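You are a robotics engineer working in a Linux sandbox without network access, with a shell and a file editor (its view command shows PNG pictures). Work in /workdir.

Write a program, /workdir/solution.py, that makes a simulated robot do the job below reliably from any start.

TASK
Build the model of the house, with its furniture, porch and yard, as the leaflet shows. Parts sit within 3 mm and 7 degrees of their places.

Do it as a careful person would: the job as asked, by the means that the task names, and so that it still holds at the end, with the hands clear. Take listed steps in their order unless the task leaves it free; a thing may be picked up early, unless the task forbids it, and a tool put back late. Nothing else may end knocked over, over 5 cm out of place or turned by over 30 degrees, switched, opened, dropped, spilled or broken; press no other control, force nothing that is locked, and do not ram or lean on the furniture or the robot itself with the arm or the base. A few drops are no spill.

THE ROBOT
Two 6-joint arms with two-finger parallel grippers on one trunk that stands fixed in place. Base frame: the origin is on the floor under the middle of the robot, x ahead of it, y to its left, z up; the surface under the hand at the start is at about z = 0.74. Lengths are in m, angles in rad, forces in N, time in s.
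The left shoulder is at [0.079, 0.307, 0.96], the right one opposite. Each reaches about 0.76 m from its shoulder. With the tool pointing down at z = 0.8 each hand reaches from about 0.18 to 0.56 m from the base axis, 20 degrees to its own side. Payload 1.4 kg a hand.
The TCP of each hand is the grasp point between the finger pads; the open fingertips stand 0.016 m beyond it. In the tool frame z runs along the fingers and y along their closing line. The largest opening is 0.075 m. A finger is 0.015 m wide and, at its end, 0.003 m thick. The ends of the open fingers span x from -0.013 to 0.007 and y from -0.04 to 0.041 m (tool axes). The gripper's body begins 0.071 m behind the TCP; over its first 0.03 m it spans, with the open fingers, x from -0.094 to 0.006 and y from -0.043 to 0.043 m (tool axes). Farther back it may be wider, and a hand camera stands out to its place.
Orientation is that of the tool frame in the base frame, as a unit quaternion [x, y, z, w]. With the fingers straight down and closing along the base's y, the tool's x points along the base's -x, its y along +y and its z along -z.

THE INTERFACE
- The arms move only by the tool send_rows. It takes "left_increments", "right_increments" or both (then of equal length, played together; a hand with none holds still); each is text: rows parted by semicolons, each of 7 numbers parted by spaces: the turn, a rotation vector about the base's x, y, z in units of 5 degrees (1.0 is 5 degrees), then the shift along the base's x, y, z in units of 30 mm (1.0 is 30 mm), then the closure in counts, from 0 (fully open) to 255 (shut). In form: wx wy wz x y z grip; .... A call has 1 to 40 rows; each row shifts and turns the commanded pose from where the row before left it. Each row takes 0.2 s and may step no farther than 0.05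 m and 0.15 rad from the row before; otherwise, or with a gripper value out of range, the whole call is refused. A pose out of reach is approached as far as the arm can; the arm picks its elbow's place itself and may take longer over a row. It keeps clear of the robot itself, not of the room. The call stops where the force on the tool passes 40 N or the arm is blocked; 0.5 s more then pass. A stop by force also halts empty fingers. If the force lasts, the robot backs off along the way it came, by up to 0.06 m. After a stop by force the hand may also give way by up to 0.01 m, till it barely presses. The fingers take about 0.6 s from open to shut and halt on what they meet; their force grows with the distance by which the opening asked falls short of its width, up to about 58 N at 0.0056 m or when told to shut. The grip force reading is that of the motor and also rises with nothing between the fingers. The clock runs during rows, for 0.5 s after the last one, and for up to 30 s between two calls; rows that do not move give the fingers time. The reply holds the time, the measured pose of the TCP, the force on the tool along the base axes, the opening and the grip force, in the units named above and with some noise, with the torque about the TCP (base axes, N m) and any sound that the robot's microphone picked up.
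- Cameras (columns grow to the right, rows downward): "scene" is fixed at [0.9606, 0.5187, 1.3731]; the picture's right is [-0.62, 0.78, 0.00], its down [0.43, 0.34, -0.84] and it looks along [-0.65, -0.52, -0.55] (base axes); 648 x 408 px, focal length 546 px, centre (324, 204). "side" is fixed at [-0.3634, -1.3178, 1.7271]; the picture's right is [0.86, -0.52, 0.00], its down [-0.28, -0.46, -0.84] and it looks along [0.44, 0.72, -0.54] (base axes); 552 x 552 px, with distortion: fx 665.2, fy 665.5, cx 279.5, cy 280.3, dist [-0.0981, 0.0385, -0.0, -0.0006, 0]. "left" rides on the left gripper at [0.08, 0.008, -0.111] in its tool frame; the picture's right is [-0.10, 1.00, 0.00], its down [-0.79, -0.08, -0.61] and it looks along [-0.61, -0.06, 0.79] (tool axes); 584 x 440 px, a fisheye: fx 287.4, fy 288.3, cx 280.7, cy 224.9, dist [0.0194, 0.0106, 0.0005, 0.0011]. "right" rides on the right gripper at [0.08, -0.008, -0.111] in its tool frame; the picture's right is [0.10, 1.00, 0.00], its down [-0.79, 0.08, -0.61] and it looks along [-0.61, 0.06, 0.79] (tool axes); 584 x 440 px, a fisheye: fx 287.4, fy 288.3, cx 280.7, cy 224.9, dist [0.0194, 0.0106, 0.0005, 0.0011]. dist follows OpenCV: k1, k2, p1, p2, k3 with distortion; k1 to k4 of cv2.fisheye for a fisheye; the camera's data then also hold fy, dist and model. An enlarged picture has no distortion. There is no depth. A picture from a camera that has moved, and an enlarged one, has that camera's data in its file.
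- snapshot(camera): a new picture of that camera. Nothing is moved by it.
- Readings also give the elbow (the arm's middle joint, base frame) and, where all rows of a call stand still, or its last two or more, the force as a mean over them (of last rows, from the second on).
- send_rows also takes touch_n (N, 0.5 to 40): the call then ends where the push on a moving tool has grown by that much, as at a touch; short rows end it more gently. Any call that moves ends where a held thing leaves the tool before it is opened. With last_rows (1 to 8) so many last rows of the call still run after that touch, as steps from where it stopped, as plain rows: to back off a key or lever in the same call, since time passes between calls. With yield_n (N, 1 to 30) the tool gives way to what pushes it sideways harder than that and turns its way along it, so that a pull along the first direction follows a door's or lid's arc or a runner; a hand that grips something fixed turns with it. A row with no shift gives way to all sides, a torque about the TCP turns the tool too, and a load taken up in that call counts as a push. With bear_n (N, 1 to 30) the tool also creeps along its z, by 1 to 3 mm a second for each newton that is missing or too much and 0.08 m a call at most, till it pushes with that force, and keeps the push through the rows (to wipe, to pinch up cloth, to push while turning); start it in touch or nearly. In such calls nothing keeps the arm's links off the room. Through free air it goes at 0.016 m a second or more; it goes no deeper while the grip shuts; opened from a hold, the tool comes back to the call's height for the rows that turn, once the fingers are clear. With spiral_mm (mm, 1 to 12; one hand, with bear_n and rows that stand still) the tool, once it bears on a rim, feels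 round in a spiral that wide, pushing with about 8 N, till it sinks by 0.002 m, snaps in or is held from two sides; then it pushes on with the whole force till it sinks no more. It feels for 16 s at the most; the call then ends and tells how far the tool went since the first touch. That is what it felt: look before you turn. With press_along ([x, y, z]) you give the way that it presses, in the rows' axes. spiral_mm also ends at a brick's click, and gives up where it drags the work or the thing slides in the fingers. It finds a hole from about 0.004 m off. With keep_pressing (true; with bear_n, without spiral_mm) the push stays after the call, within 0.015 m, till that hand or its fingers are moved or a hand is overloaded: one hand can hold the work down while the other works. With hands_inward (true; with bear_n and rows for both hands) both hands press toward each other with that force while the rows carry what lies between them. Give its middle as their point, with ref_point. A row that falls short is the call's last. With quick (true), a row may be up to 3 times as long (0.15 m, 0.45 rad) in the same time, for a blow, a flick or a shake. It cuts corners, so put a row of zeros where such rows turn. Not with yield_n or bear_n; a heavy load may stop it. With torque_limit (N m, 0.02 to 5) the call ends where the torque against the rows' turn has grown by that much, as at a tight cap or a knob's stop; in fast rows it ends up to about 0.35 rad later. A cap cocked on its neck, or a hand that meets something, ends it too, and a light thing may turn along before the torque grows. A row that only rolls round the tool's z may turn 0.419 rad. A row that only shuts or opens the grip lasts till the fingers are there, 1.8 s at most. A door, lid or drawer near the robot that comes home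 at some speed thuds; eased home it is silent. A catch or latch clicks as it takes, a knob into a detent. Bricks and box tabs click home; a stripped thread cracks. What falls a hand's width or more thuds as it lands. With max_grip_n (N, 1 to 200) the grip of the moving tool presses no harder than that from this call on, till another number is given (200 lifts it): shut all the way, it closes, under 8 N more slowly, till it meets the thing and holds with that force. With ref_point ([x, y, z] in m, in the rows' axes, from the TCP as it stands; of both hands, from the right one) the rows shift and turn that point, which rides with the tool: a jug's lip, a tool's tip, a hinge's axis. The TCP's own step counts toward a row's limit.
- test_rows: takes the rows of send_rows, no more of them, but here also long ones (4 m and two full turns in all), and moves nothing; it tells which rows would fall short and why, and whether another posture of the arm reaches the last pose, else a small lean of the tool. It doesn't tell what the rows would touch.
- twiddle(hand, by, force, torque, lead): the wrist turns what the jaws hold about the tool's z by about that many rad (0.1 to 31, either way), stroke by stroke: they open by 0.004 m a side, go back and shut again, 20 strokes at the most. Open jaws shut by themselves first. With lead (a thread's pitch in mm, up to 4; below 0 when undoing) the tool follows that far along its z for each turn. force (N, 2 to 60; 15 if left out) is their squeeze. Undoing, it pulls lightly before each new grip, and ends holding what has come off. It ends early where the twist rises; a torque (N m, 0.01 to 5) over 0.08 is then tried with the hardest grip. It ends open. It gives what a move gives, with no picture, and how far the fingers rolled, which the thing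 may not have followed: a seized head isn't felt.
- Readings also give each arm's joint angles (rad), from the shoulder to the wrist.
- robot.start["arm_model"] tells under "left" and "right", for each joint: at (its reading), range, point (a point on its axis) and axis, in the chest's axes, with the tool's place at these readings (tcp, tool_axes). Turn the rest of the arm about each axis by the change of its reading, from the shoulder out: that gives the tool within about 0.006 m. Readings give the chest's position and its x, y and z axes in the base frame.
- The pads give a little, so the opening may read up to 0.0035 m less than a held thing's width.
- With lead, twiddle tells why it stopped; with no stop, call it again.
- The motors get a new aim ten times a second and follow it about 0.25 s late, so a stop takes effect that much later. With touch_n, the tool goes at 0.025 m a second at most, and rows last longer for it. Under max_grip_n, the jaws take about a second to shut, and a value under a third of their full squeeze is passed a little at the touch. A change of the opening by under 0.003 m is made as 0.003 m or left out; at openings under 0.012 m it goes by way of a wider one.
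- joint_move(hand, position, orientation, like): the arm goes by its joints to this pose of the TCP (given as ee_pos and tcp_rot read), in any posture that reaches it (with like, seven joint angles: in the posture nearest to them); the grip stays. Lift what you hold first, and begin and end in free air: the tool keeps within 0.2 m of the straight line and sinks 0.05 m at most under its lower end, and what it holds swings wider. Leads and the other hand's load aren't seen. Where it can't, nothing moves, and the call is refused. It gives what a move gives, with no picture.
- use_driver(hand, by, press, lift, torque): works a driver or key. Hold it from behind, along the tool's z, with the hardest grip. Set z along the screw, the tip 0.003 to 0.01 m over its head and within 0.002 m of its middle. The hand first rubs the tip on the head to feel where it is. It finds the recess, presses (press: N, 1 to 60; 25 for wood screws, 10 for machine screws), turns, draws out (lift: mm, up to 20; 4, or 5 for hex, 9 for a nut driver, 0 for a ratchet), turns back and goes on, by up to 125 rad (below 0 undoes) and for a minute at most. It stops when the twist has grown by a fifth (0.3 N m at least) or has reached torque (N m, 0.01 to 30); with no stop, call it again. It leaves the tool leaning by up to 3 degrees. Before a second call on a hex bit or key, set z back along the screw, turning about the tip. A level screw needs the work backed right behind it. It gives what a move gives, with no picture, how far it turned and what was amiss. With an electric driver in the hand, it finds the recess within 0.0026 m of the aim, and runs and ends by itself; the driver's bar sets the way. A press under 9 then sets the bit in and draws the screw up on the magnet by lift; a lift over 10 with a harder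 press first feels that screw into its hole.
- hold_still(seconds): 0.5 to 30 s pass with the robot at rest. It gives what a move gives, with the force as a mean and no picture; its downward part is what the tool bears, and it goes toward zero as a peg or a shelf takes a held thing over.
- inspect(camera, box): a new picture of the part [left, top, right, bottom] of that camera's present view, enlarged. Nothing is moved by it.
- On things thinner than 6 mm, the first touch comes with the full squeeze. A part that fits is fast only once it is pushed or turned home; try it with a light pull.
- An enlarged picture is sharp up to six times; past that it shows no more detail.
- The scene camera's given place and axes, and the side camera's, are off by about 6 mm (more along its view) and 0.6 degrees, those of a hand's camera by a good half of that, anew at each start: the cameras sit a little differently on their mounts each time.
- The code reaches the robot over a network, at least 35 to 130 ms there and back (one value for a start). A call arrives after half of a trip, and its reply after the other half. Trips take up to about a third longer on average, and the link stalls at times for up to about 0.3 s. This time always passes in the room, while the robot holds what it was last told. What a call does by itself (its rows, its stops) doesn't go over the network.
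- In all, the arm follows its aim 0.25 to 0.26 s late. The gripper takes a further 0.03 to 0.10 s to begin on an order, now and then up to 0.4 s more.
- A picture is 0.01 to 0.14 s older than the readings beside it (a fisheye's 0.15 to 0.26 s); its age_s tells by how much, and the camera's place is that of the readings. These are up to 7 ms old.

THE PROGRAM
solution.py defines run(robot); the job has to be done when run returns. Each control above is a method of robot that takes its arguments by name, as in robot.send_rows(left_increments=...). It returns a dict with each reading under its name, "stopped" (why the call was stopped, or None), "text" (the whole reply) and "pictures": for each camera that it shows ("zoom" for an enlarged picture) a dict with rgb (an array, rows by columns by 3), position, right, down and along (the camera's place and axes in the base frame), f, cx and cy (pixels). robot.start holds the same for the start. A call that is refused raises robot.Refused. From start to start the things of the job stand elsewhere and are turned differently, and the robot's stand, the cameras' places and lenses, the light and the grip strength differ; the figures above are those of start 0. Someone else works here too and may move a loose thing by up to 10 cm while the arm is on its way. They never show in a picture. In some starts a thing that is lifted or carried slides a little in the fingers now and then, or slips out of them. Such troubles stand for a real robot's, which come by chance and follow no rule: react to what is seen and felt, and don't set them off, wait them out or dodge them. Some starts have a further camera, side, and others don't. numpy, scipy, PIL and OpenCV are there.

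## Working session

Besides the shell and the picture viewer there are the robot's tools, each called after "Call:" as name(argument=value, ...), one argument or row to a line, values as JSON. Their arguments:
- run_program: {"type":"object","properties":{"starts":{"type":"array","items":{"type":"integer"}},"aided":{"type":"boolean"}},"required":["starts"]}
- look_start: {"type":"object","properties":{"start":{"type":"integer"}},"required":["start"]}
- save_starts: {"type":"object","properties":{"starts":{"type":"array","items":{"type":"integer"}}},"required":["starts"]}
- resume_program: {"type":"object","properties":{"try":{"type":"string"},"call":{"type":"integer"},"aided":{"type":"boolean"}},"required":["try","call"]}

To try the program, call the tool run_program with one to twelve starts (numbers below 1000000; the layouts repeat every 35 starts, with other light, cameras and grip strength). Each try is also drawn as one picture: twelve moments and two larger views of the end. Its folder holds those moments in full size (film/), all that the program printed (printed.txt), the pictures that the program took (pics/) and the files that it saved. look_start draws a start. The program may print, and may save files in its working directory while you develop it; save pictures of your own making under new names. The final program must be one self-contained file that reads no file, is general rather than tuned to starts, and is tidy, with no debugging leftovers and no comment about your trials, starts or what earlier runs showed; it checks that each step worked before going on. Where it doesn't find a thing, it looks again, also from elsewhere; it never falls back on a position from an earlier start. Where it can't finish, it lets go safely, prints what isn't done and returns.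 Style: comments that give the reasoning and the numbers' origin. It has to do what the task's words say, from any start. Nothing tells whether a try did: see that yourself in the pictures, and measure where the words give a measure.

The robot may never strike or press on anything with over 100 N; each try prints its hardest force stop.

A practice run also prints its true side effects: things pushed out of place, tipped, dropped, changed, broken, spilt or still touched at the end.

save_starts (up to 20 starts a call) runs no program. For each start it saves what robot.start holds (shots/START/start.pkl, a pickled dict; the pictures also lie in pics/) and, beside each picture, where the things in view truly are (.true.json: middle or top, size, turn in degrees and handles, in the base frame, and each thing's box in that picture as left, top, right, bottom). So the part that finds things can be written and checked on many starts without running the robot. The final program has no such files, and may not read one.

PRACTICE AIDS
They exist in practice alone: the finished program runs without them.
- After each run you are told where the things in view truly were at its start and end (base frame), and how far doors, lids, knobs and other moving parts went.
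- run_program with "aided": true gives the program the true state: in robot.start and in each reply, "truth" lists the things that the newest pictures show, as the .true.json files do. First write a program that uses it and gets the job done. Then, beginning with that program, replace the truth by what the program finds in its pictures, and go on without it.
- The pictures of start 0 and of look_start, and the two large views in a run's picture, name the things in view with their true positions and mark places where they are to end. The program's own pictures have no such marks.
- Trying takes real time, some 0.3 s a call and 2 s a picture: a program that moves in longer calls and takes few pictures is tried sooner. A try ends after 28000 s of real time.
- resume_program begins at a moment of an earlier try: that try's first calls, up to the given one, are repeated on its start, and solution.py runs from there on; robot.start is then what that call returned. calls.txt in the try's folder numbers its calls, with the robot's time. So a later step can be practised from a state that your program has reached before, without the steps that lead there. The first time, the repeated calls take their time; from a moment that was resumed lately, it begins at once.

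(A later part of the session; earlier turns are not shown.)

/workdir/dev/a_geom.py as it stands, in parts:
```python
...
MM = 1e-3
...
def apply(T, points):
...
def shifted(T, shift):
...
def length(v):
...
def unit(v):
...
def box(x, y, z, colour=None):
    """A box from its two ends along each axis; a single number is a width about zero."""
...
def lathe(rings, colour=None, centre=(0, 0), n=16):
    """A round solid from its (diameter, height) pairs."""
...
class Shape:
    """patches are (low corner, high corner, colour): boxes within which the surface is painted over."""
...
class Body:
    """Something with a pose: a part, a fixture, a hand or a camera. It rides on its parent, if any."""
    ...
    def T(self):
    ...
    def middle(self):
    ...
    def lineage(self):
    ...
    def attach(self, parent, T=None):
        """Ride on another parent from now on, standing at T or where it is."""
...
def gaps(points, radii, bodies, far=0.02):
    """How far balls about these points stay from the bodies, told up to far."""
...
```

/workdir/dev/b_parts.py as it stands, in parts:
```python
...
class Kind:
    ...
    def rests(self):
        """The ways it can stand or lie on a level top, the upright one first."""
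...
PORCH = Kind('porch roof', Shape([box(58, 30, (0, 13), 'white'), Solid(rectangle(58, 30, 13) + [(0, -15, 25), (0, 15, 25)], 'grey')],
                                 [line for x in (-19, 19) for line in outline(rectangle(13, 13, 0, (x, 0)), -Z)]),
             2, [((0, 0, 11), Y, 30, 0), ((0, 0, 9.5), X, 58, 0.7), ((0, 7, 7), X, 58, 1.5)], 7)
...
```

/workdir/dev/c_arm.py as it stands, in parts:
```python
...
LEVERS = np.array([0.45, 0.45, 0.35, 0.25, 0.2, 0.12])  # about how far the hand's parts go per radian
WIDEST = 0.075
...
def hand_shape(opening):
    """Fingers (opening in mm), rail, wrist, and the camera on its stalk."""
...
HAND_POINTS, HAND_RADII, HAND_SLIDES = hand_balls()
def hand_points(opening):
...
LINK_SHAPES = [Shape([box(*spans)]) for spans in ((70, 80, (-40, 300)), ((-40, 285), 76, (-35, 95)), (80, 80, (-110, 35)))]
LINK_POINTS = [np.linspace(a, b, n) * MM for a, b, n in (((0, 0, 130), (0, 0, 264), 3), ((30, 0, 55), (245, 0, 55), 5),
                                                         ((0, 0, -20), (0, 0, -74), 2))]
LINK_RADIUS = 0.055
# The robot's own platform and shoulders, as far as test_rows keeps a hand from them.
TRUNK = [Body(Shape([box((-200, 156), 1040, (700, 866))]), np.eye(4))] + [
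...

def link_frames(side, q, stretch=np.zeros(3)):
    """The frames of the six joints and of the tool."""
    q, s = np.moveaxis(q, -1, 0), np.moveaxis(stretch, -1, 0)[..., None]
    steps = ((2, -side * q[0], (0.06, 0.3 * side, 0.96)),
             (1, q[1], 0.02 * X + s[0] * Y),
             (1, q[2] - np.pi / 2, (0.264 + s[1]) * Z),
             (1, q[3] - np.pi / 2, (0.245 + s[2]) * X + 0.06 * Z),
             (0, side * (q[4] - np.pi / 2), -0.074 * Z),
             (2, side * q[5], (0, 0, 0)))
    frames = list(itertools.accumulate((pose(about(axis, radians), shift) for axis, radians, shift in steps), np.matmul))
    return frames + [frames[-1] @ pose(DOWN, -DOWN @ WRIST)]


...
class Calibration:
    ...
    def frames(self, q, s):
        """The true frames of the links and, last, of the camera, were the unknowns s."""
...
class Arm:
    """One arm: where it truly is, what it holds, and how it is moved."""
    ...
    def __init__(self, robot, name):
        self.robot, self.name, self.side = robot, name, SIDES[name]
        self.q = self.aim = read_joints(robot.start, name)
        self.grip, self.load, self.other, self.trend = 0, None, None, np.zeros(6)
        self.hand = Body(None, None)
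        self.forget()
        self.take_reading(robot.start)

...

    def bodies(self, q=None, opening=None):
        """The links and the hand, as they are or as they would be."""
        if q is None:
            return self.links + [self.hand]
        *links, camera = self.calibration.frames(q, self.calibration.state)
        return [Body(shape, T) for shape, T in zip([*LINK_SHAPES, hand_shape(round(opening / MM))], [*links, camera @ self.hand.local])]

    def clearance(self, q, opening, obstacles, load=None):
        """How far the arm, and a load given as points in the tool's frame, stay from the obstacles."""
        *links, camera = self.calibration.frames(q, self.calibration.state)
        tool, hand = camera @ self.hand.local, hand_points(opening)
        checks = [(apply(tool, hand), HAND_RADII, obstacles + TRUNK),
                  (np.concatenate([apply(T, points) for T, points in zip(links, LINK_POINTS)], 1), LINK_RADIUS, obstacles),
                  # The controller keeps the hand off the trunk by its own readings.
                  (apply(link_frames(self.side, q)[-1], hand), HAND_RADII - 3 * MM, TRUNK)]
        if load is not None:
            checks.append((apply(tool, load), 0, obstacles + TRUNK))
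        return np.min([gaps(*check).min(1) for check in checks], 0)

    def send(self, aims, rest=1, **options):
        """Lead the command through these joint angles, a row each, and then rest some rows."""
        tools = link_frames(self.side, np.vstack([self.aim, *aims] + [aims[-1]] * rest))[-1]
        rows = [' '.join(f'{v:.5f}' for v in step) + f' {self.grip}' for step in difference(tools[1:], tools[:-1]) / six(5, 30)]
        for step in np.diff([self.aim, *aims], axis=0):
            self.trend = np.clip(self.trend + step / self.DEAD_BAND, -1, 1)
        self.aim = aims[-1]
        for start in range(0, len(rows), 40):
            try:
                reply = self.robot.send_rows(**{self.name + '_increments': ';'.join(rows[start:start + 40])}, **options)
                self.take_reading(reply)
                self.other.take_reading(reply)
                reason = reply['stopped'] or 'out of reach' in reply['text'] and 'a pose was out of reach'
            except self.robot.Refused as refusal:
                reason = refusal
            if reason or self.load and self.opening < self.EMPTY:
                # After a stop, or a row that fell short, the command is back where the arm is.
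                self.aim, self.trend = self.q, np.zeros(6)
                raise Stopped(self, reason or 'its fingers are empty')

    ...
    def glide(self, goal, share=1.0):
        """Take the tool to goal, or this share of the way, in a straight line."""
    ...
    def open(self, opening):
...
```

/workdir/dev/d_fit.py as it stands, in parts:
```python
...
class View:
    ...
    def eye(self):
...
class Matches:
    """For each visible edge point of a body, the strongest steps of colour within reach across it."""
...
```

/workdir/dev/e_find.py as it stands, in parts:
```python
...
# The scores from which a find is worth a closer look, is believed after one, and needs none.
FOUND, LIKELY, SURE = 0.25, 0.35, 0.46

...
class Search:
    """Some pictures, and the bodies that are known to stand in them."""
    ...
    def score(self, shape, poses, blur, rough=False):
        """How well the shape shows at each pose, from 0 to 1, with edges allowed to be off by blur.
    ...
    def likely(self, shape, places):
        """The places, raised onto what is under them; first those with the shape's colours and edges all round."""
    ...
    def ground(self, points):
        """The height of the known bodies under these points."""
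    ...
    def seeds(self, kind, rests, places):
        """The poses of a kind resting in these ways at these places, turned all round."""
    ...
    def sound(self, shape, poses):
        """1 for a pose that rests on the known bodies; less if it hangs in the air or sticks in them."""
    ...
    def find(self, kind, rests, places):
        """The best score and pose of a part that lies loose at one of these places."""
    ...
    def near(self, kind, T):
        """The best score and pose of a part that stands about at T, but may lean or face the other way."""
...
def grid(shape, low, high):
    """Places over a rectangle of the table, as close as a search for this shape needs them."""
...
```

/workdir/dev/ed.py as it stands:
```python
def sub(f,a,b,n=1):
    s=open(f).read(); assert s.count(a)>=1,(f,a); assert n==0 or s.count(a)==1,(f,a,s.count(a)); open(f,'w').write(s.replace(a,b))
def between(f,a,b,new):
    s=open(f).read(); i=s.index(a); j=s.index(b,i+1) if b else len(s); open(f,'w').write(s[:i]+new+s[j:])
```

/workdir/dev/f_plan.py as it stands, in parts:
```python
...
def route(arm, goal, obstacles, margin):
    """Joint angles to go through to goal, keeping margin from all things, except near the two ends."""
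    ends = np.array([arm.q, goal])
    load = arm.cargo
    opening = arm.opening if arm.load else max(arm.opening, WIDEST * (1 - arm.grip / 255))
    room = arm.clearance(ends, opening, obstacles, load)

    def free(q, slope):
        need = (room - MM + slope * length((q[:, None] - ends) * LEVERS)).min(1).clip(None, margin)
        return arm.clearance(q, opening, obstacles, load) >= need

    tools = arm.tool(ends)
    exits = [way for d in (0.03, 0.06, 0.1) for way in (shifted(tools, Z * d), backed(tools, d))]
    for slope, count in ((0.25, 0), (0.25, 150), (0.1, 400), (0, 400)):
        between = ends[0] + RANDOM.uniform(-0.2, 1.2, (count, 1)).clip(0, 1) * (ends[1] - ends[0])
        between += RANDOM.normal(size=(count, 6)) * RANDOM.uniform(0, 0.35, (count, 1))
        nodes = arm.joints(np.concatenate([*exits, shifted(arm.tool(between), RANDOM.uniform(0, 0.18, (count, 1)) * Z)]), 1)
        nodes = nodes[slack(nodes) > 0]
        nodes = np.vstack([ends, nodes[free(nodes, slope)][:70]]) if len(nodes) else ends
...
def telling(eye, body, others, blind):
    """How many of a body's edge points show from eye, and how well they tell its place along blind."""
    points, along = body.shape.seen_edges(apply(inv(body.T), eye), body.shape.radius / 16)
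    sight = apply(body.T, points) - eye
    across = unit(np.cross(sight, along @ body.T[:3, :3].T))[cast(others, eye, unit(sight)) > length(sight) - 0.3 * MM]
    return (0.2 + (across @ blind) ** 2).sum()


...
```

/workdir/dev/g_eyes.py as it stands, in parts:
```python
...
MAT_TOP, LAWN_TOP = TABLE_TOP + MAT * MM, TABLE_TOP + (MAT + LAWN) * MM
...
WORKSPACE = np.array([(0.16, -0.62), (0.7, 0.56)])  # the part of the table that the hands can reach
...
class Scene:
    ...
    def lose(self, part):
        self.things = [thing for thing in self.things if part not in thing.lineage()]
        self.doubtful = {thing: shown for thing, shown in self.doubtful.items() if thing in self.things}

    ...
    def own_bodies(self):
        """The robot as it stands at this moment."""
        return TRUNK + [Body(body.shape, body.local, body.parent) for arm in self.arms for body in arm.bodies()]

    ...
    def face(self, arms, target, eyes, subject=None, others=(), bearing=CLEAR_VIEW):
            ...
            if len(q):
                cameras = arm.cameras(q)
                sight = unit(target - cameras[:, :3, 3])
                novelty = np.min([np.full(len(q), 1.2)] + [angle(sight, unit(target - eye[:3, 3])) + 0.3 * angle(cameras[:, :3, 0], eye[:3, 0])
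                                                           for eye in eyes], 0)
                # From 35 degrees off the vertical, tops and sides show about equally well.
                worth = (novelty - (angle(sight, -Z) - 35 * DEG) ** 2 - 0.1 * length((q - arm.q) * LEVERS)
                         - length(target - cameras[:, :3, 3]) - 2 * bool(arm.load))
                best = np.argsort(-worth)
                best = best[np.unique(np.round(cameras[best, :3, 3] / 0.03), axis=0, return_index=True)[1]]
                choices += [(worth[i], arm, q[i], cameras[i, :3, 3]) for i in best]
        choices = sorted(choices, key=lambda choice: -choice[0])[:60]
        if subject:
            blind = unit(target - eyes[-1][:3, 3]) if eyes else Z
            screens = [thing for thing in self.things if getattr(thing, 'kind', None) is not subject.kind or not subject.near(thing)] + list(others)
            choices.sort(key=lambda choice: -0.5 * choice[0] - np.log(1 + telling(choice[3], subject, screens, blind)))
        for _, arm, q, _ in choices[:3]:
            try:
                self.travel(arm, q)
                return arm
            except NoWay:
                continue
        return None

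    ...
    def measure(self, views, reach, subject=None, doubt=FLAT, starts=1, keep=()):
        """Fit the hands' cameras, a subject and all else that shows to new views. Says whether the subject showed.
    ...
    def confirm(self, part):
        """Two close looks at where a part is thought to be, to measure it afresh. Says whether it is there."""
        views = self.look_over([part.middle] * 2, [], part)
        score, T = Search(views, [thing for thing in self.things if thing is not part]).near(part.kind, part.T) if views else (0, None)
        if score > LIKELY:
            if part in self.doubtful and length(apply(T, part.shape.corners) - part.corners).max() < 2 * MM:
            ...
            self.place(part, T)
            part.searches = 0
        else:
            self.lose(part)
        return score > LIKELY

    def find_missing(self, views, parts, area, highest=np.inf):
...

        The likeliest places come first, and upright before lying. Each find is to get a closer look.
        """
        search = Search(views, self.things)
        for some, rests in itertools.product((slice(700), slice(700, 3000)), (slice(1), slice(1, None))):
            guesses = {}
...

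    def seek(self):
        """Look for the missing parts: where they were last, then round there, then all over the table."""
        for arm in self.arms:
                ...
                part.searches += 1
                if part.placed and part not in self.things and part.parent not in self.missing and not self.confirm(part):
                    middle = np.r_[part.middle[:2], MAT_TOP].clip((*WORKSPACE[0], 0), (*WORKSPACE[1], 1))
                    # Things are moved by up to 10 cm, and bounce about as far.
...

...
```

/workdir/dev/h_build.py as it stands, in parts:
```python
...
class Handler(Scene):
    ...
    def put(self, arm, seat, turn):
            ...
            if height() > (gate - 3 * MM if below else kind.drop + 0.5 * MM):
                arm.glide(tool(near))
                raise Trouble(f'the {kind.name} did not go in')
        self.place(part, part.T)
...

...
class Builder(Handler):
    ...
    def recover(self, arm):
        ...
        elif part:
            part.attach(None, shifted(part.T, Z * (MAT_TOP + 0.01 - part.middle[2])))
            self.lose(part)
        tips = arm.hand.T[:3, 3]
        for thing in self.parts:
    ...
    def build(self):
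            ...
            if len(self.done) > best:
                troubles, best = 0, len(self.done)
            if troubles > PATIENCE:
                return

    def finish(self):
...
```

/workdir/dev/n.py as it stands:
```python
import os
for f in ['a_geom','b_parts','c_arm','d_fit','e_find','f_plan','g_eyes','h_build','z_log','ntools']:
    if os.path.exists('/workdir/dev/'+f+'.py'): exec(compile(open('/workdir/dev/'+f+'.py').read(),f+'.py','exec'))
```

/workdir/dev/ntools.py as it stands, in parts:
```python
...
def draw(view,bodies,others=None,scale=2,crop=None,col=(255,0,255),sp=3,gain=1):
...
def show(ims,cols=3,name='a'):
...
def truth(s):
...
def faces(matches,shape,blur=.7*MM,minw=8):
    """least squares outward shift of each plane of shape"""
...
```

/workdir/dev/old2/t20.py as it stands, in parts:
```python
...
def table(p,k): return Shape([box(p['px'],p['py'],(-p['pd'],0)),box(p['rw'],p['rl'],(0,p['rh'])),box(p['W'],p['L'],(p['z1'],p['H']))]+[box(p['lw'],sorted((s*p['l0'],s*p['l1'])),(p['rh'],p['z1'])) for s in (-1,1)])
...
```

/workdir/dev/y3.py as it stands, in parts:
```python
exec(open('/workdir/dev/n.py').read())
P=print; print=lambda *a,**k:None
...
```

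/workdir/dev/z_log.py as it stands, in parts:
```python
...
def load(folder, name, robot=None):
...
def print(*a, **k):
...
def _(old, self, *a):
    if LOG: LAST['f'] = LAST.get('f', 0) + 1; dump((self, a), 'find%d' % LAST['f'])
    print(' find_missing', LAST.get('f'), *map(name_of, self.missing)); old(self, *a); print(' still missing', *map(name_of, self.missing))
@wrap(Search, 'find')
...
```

```bash
cd /workdir/dev; ./lg 020_start6 0 110 'porch'; cat > y4.py <<'EOF'
exec(open('/workdir/dev/n.py').read())
F='/workdir/runs/020_start6'
sc,(views,*_)=load(F,'find1'); e=load(F,'end'); S=Search(views,sc.things)
porch=[p for p in e.parts if p.kind is PORCH][0]
print(S.near(PORCH,porch.T)[0])
p=grid(PORCH.shape,*WORKSPACE); p=p[(S.ground(p)<MAT_TOP+4*MM)&(gaps(p+Z*.02,0,[sc.leaflet])>0)]; p=S.likely(PORCH.shape,p)
print(np.flatnonzero(length(p[:,:2]-porch.T[:2,3])<.006)[:5])
for k in range(3): S.find(PORCH,PORCH.rests[:1],p[:700])
sd=S.seeds(PORCH,PORCH.rests[:1],p[:700]); d=np.minimum(*[length(apply(sd@t,PORCH.shape.corners)-porch.corners).max(1) for t in PORCH.turns]); near=np.argsort(d)[:4]
for rough in (True,False):
    s=S.score(PORCH.shape,sd,3*MM,rough); print(len(sd),d[near]/MM,s[near],[(s>s[i]).sum() for i in near])
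EOF
python3 y4.py
```

```text
 find_missing 1 roof upper_flo porch_roo table bed sofa chimney_p
  find porch roof 1 700 0.29 (351.7 -412.4 743.0 yaw 86.8 lean 9.9) 3.9s
  find porch roof 3 700 0.26 (524.6 -267.1 762.3 yaw -13.2 lean 147.4) 5.7s
  find porch roof 1 2300 0.41 (417.1 364.0 749.7 yaw 133.9 lean 1.5) 2.8s
  find porch roof 3 2300 0.27 (529.3 -238.5 763.2 yaw 25.3 lean 147.4) 12.4s
 confirm porch_roo (417.1 364.0 749.7 yaw 133.9 lean 1.5)
  near porch roof 0.67 (416.8 364.1 749.9 yaw 134.1 lean 0.2) [0.2 1.3 0.2 -0.3 0.1 0.1] 0.3s
  near porch roof 0.39 (417.1 363.8 749.8 yaw 134.3 lean 1.4) [-0.12 -1.16  0.19  0.26 -0.31 -0.03] 1.3s
0.3857698421512422
[2279 2405 2910 3303]
  find porch roof 1 700 0.22 (172.0 -413.5 752.4 yaw 87.4 lean 4.6) 1.0s
  find porch roof 1 700 0.23 (172.4 -413.7 752.8 yaw 87.0 lean 3.9) 0.9s
  find porch roof 1 700 0.22 (172.5 -413.0 751.6 yaw 87.0 lean 6.3) 0.9s
11900 [19.412 21.22  21.307 21.315] [0.044 0.047 0.054 0.082] [np.int64(5850), np.int64(5495), np.int64(4693), np.int64(2276)]
11900 [19.412 21.22  21.307 21.315] [0.082 0.061 0.061 0.081] [np.int64(2341), np.int64(4692), np.int64(4663), np.int64(2427)]
```

```bash
cd /workdir/dev; cat > /tmp/e3.py <<'EOF'
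import sys; sys.path.insert(0,'/workdir/dev')
from ed import *
sub('e_find.py','FOUND, LIKELY, SURE = 0.25, 0.35, 0.46','FOUND, LIKELY, SURE = 0.19, 0.27, 0.36')
sub('g_eyes.py','for some, rests in itertools.product((slice(700), slice(700, 3000)), (slice(1), slice(1, None))):','for rests, some in itertools.product((slice(1), slice(1, None)), (slice(700), slice(700, 3500))):')
sub('g_eyes.py','The likeliest places come first, and upright before lying.','Upright comes before lying, and the likeliest places first.')
# keepouts
between('c_arm.py',"# The robot's own platform","\n\ndef link_frames",'''# The robot's own platform, shoulders and mast.
TRUNK = [Body(Shape([solid]), np.eye(4)) for solid in (
    box((-200, 156), 1040, (700, 866)), *(lathe(((146, 860), (146, 1015)), None, (60, y), 12) for y in (-300, 300)),
    lathe(((90, 860), (90, 1600)), None, (-35, 0), 8))]


class Keepout(Body):
    """A part of the robot where its controller believes it to be, which can be centimetres off the truth."""
    MARGIN = 9 * MM  # what the controller keeps clear, as test_rows tells
''')
between('c_arm.py','    def bodies(self','    def send(self','''    def bodies(self, q=None, opening=None):
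        """The links and the hand, as they are or as they would be; truly, and then by the readings."""
        q, opening = (self.q, self.opening) if q is None else (q, opening)
        shapes = [*LINK_SHAPES, hand_shape(round(min(opening, WIDEST) / MM))]
        *links, camera = self.calibration.frames(q, self.calibration.state)
        read = link_frames(self.side, q)
        return [*map(Body, shapes, [*links, camera @ self.hand.local]), *map(Keepout, shapes, [*read[1:4], read[-1]])]

    def clearances(self, q, opening, obstacles, load=None):
        """How far the arm and a load (points in the tool's frame) stay from the obstacles, and from what the controller guards."""
        *links, camera = self.calibration.frames(q, self.calibration.state)
        tool, read, hand = camera @ self.hand.local, link_frames(self.side, q), hand_points(opening)
        guarded = [body for body in obstacles if isinstance(body, Keepout)]
        real = [body for body in obstacles if not isinstance(body, Keepout)]

        def balls(frames):
            return np.concatenate([apply(T, points) for T, points in zip(frames, LINK_POINTS)], 1)

        truly = [(apply(tool, hand), HAND_RADII, real + TRUNK), (balls(links), LINK_RADIUS, real)]
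        truly += [] if load is None else [(apply(tool, load), 0, real + TRUNK)]
        believed = [(apply(read[-1], hand), HAND_RADII + Keepout.MARGIN, guarded + TRUNK),
                    (balls(read[1:4]), LINK_RADIUS + Keepout.MARGIN, guarded + TRUNK[-1:])]
        return np.stack([np.min([gaps(*check, 0.04).min(1) for check in checks], 0) for checks in (truly, believed)], -1) - (0, self.wary)

    def clearance(self, *arguments):
        return self.clearances(*arguments).min(1)

''')
sub('c_arm.py','''        self.hand = Body(None, None)
''','''        self.hand = Body(None, None)
        self.wary = 0  # a further margin, after the controller has cut a move short
''')
sub('c_arm.py',"""reason = reply['stopped'] or 'out of reach' in reply['text'] and 'a pose was out of reach'
""","""reason = reply['stopped'] or 'out of reach' in reply['text'] and 'a pose was out of reach'
                self.wary = min(self.wary + 6 * MM * ('would meet' in reply['text']), 18 * MM)
""")
sub('f_plan.py','''    room = arm.clearance(ends, opening, obstacles, load)

    def free(q, slope):
        need = (room - MM + slope * length((q[:, None] - ends) * LEVERS)).min(1).clip(None, margin)
        return arm.clearance(q, opening, obstacles, load) >= need
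''','''    room = arm.clearances(ends, opening, obstacles, load)

    def free(q, slope):
        need = (room - MM + slope * length((q[:, None] - ends) * LEVERS)[..., None]).min(1).clip(None, margin)
        return (arm.clearances(q, opening, obstacles, load) >= need).all(1)
''')
sub('g_eyes.py','''for arm in self.arms for body in arm.bodies()]''','''for arm in self.arms for body in (*arm.links, arm.hand)]''')
sub('h_build.py','''                troubles, best = 0, len(self.done)
''','''                troubles, best = 0, len(self.done)
                for arm in self.arms:
                    arm.wary = 0
''')
# view choice
sub('f_plan.py','''    return (0.2 + (across @ blind) ** 2).sum()''','''    return (0.08 + (across @ blind) ** 2).sum()''')
sub('g_eyes.py','''            blind = unit(target - eyes[-1][:3, 3]) if eyes else Z
            screens = [thing for thing in self.things if getattr(thing, 'kind', None) is not subject.kind or not subject.near(thing)] + list(others)
''','''            # What the last view tells least is how far along it, across the table, a thing is.
            blind = unit((target - eyes[-1][:3, 3]) * (1, 1, 0.2)) if eyes else Z
            screens = [thing for thing in self.things if getattr(thing, 'kind', None) is not subject.kind or not subject.near(thing)]
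            screens += TRUNK + [body for body in others if not isinstance(body, Keepout)]
''')
sub('g_eyes.py','''                best = np.argsort(-worth)
''','''                # The robot's platform must not stand between, nor close beside the line of sight.
                lines = target - sight[:, None] * np.linspace(0.03, 0.24, 8)[:, None]
                worth -= 3 * (gaps(lines, 0, TRUNK).min(1) < 0.015)
                best = np.argsort(-worth)
''')
sub('g_eyes.py','''        self.things = [thing for thing in self.things if part not in thing.lineage()]
''','''        """A part isn't where it was thought to be; what sits on it has gone with it."""
        part.attach(None)
        self.things = [thing for thing in self.things if part not in thing.lineage()]
''')
sub('g_eyes.py','''                if part.placed and part not in self.things and part.parent not in self.missing and not self.confirm(part):
''','''                if part.parent in self.things:
                    self.confirm(part)
                if part.placed and not part.parent and part not in self.things:
''')
sub('g_eyes.py','''"""Look for the missing parts: where they were last, then round there, then all over the table."""''','''"""Look for the missing parts: on what they sat on, round where they were last, then all over the table."""''')
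sub('h_build.py','''            part.attach(None, shifted(part.T, Z * (MAT_TOP + 0.01 - part.middle[2])))
            self.lose(part)
''','''            self.lose(part)
''')
sub('h_build.py','''            if arm.opening > Arm.EMPTY''','''XX''',0) if 0 else None
# lift out after a miss
sub('h_build.py','''                arm.glide(tool(near))
''','''                arm.glide(tool(near + 5 * MM))
''')
sub('z_log.py',"    print(' find_missing'","    print(' find_missing'")
EOF
python3 /tmp/e3.py; ./mk; export OMP_NUM_THREADS=1 OPENBLAS_NUM_THREADS=1; (nohup python3 u4.py 0 > /tmp/u4.txt 2>&1 &) ; cat > y5.py <<'EOF'
exec(open('/workdir/dev/n.py').read())
P=print; print=lambda *a,**k:None
import re
# refit the confirm views of each kind, and report face offsets
M={}
for F in sorted(glob.glob('/workdir/runs/02[0-9]_*'))[-9:]:
    if not os.path.exists(F+'/log.txt'): continue
    L=[l for l in open(F+'/log.txt') if 'travel' not in l]
    for i,l in enumerate(L):
        m=re.match(r'  near (.*) (0\.\d\d) ',l)
        if m and L[i-1].startswith('  m') and L[i-2].startswith('  m') and m[1] in sys.argv[1:] and float(m[2])>.3:
            vs=[]
            for k in (2,1):
                sc,a=load(F,'m%03d'%int(L[i-k].split()[0][1:])); sc.measure(*a); vs+=a[0]
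            kind=[k for k in KINDS if k.name==m[1]][0]; x,y,z=map(float,re.search(r'\((\S+) (\S+) (\S+)',l).groups())
            part=min([p for p in sc.parts if p.kind is kind and p.placed],key=lambda p:length(p.T[:3,3]/MM-(x,y,z))); others=[t for t in sc.things if t is not part]
            s,T=Search(vs,others).near(kind,part.T); b=Body(kind.shape,T)
            ms=[Matches(v,b,others,2*MM) for v in vs]; M.setdefault(kind,[]).append((ms,s,b,others))
for kind,R in M.items():
    P(kind.name,[round(r[1],2) for r in R]); print=P; faces([m for r in R for m in r[0]],kind.shape); print=lambda *a,**k:None
R=list(M.values())[0]
show([draw(m.view,[r[2]],r[3],scale=.7,sp=6) for r in R[:2] for m in r[0]],4)
EOF
python3 y5.py roof 'upper floor' 'porch roof' tree 'chimney pot' bed table sofa
```

```text
roof [np.float64(0.46), np.float64(0.54), np.float64(0.15), np.float64(0.18), np.float64(0.4)]
   solid 0 [ 0.   0.5 -0.8]+0.0 [-0.  -0.5  0.8]-0.1 [-0.  -0.8 -0.5]-0.0 +x 86.5>86.5 -x -86.5>-87.1
   solid 1 [-0.   0.8 -0.5]+0.1 [-0.  -0.5 -0.8]-0.5 [0.  0.5 0.8]-0.1 +x 86.5>86.6 -x -86.5>-86.2
   solid 2
   solid 3 +x 12.0>12.2 -x -12.0>-11.7 +y 12.0>12.0 -y -12.0>-12.1 +z 71.5>71.9
   solid 4
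sofa [np.float64(0.37), np.float64(0.3), np.float64(0.21), np.float64(0.38), np.float64(0.22), np.float64(0.46), np.float64(0.47)]Traceback (most recent call last):
  File "/workdir/dev/y5.py", line 20, in <module>
    P(kind.name,[round(r[1],2) for r in R]); print=P; faces([m for r in R for m in r[0]],kind.shape); print=lambda *a,**k:None
                                                      ~~~~~^^^^^^^^^^^^^^^^^^^^^^^^^^^^^^^^^^^^^^^^^
  File "ntools.py", line 43, in faces
    r,w,world,normal=m.terms(blur); on=np.abs(m.points@shape.planes[:,:3].T+shape.planes[:,3])<.02*MM
                     ~~~~~~~^^^^^^
  File "d_fit.py", line 171, in terms
    blur = np.maximum(blur * self.density, 1.0)
                             ^^^^^^^^^^^^
AttributeError: 'Matches' object has no attribute 'density'
```

View /workdir/v/a.png

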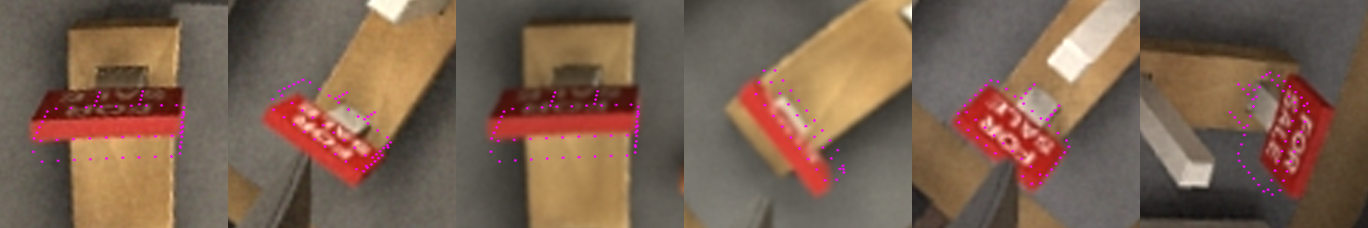

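```bash
cd /workdir/dev; python3 - <<'EOF'
import sys; sys.path.insert(0,'.')
from ed import *
sub('y5.py',"ms=[Matches(v,b,others,2*MM) for v in vs]; M.setdefault(kind,[]).append((ms,s,b,others))","ms=[m for m in (Matches(v,b,others,2*MM) for v in vs) if m.count>0]; M.setdefault(kind,[]).append((ms,s,b,others,F[-2:]+L[i-1].split()[0]+':'+m[2]+'>%.2f'%s+'/%.1f'%Search(vs,others).sound(kind.shape,T[None])[0]))")
sub('y5.py',"[round(r[1],2) for r in R]); print=P; faces([m for r in R for m in r[0]],kind.shape)","*[r[4] for r in R]); print=P; F_ and faces([m for r in R for m in r[0] if r[1]>.3],kind.shape)")
sub('y5.py',"M={}","M={}; F_=os.environ.get('FACES')")
sub('y5.py',"R=list(M.values())[0]","R=sorted([r for k,v in M.items() for r in v if k.name==sys.argv[1]],key=lambda r:r[1])")
sub('y5.py',"scale=.7","scale=.55")
EOF
python3 y5.py roof 'upper floor' 'porch roof' tree 'chimney pot' bed table sofa
```

```text
roof t0m23:0.50>0.46/1.0 t5m31:0.51>0.54/1.0 t6m31:0.31>0.15/1.0 t6m37:0.35>0.18/1.0 t6m54:0.47>0.40/1.0
sofa t0m25:0.49>0.37/1.0 t0m40:0.49>0.30/1.0 t0m42:0.32>0.21/1.0 t0m44:0.56>0.38/1.0 t0m47:0.31>0.22/1.0 t5m23:0.48>0.46/1.0 t6m35:0.46>0.47/1.0
upper floor t0m27:0.64>0.65/1.0 t5m33:0.64>0.68/1.0 t6m33:0.72>0.67/1.0
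porch roof t0m29:0.67>0.70/1.0 t5m35:0.70>0.72/1.0 t6m25:0.67>0.62/1.0
table t0m31:0.55>0.64/1.0 t5m25:0.65>0.63/1.0 t6m27:0.52>0.47/1.0
bed t0m33:0.56>0.59/1.0 t5m27:0.53>0.51/1.0 t6m23:0.54>0.53/1.0
chimney pot t0m35:0.45>0.46/1.0 t5m41:0.43>0.38/1.0 t6m29:0.54>0.53/1.0
tree t5m37:0.62>0.61/1.0 t5m39:0.61>0.61/1.0
```

View /workdir/v/a.png

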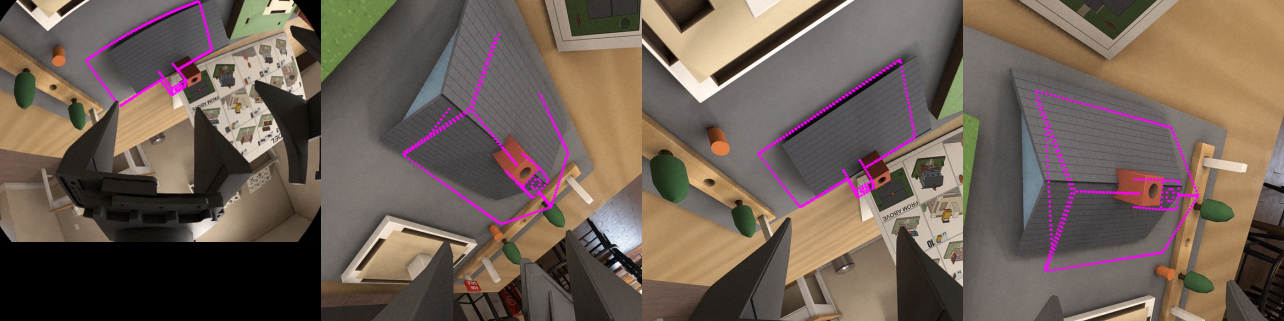

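```bash
cd /workdir/dev; wc -l *.py | tail -60; cat /tmp/u4.txt | tail -50
```

```text
   314 a_geom.py
   178 b_parts.py
   341 c_arm.py
   235 d_fit.py
   217 e_find.py
     4 ed.py
   242 f_plan.py
   359 g_eyes.py
   337 h_build.py
     3 n.py
    54 ntools.py
     9 u1.py
    38 u2.py
    17 u3.py
    39 u4.py
    15 u5.py
    23 u6.py
     4 u7.py
     4 v1.py
    18 v2.py
    22 v3.py
    11 v4.py
     9 v5.py
    13 v6.py
    24 v7.py
    15 v8.py
    19 v9.py
    19 w1.py
     5 w2.py
    15 w3.py
     9 x1.py
    10 x2.py
    26 y1.py
    15 y2.py
    19 y3.py
    11 y4.py
    22 y5.py
    31 z_exp.py
   138 z_log.py
    19 z_run.py
  2903 total
0 sofa:L0>0*R0>0(2s) table:L10>10*R0>0(6s) longblue:FAIL!!(1s)
1 table:L10>10*R0>0(1s) bed:L10>10*R0>0(1s) longblue:FAIL!!(1s)
2 table:L36>50*L0>0(1s) sign:R10[upper floor]>10*FAIL!!(1s) longblue:FAIL!!(1s)
3 sofa:L10>10*R0>0(1s) table:L10>10*R0>0(6s) bed:L10>10*R0>0(1s) longblue:FAIL!!(1s)
4 table:FAIL!!(7s) bed:L10>10*R0>0(1s) longblue:FAIL!!(1s)
5 bed:L20>20*R0>0(2s)
6 longblue:L0[short blue wall]>0*L0[short blue wall]>0*L0[short blue wall]>0*L0[short blue wall]>0*L0[short blue wall]>0*!!(6s)
7 upperflo:R10>10*R10>10(1s) bed:L20>20*R0>0(2s) longblue:FAIL!!(1s)
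8 table:L0>0*R0>0(1s) bed:L10>10*R10>10(2s) longblue:FAIL!!(1s)
9 sofa:L0>0*R0>0(1s) table:L0>0*R0>0(1s) bed:L20>20*R0>0(1s)
10 table:L0>0*R0>0(1s) bed:L20>20*R10>10(3s)
11 bed:L20>20*R0>0(1s) longblue:L40>40*R20>20(1s)
12 table:L10>10*R0>0(9s) bed:L20>20*R10>10(2s) longblue:FAIL!!(1s)
13 bed:L20>20*R0>0(1s)
14 table:L10>10*R0>0(5s) porchroo:L20>20*L0>0(3s) bed:L0>0*R10>10(1s) longblue:FAIL!!(1s)
15 sofa:L10>10*R10>10(1s) porchroo:L10>10*R0>0(1s) bed:L30>30*R0>0(1s)
16 bed:L20>20*R0>0(1s)
17 table:L10>10*R0>0(1s) bed:L0>0*R0>0(1s) longblue:FAIL!!(1s)
18 sofa:L0>0*R0>0(1s) table:L0>0*R0>0(1s) bed:L20>20*R0>0(1s)
19 sofa:L0=PASSr>20(5s) longblue:R0[roof]>0*R0[roof]>0*R0[roof]>0*R0[roof]>0*R0[roof]>0*!!(11s)
20 sofa:L50>40*L0>0(4s) table:L10>10*R0>0(5s) upperflo:R10>10*R10>10(1s) bed:L10>10*R10>10(1s) longblue:FAIL!!(1s)
21 sofa:L0>0*R0>0(1s) bed:L20>20*R0>0(1s)
22 table:L10>10*R0>0(6s) bed:L10>10*R0>0(1s) longblue:FAIL!!(1s)
23 bed:L30>30*R0>0(2s)
24 table:L10>10*R0>0(1s) bed:L30>30*R10>10(2s) longblue:FAIL!!(1s)
25 table:L10>10*R0>0(5s) bed:L0>0*R10>10(1s) longblue:FAIL!!(1s)
26 table:L10>10*R0>0(1s) bed:L10>10*R0>0(1s) longblue:FAIL!!(1s)
27 sofa:L0>0*R0>0(1s) table:L20>20*R0>0(1s) bed:L10>10*R0>0(1s) longblue:FAIL!!(1s)
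28 upperflo:R10>10*R10>10(2s) longblue:L0[short blue wall]>0*L0[short blue wall]>0*L0[short blue wall]>0*FAIL!!(5s)
29 bed:L30>30*L0>0(4s) longblue:FAIL!!(1s)
30 table:L10>10*R0>0(1s) bed:L0>0*R10>10(2s) longblue:FAIL!!(1s)
31 sofa:L0>0*R0>0(1s) bed:L20>20*R0>0(1s)
32 table:L10>10*R0>0(1s) bed:L0>0*R0>0(1s)
33 table:L10>10*R0>0(8s) longblue:R0[roof]>0*R0[roof]>0*R0[roof]>0*R0[roof]>0*R0[roof]>0*!!(13s)
34 table:L0>0*R0>0(1s) bed:L10>10*R10>10(1s) longblue:FAIL!!(1s)
```

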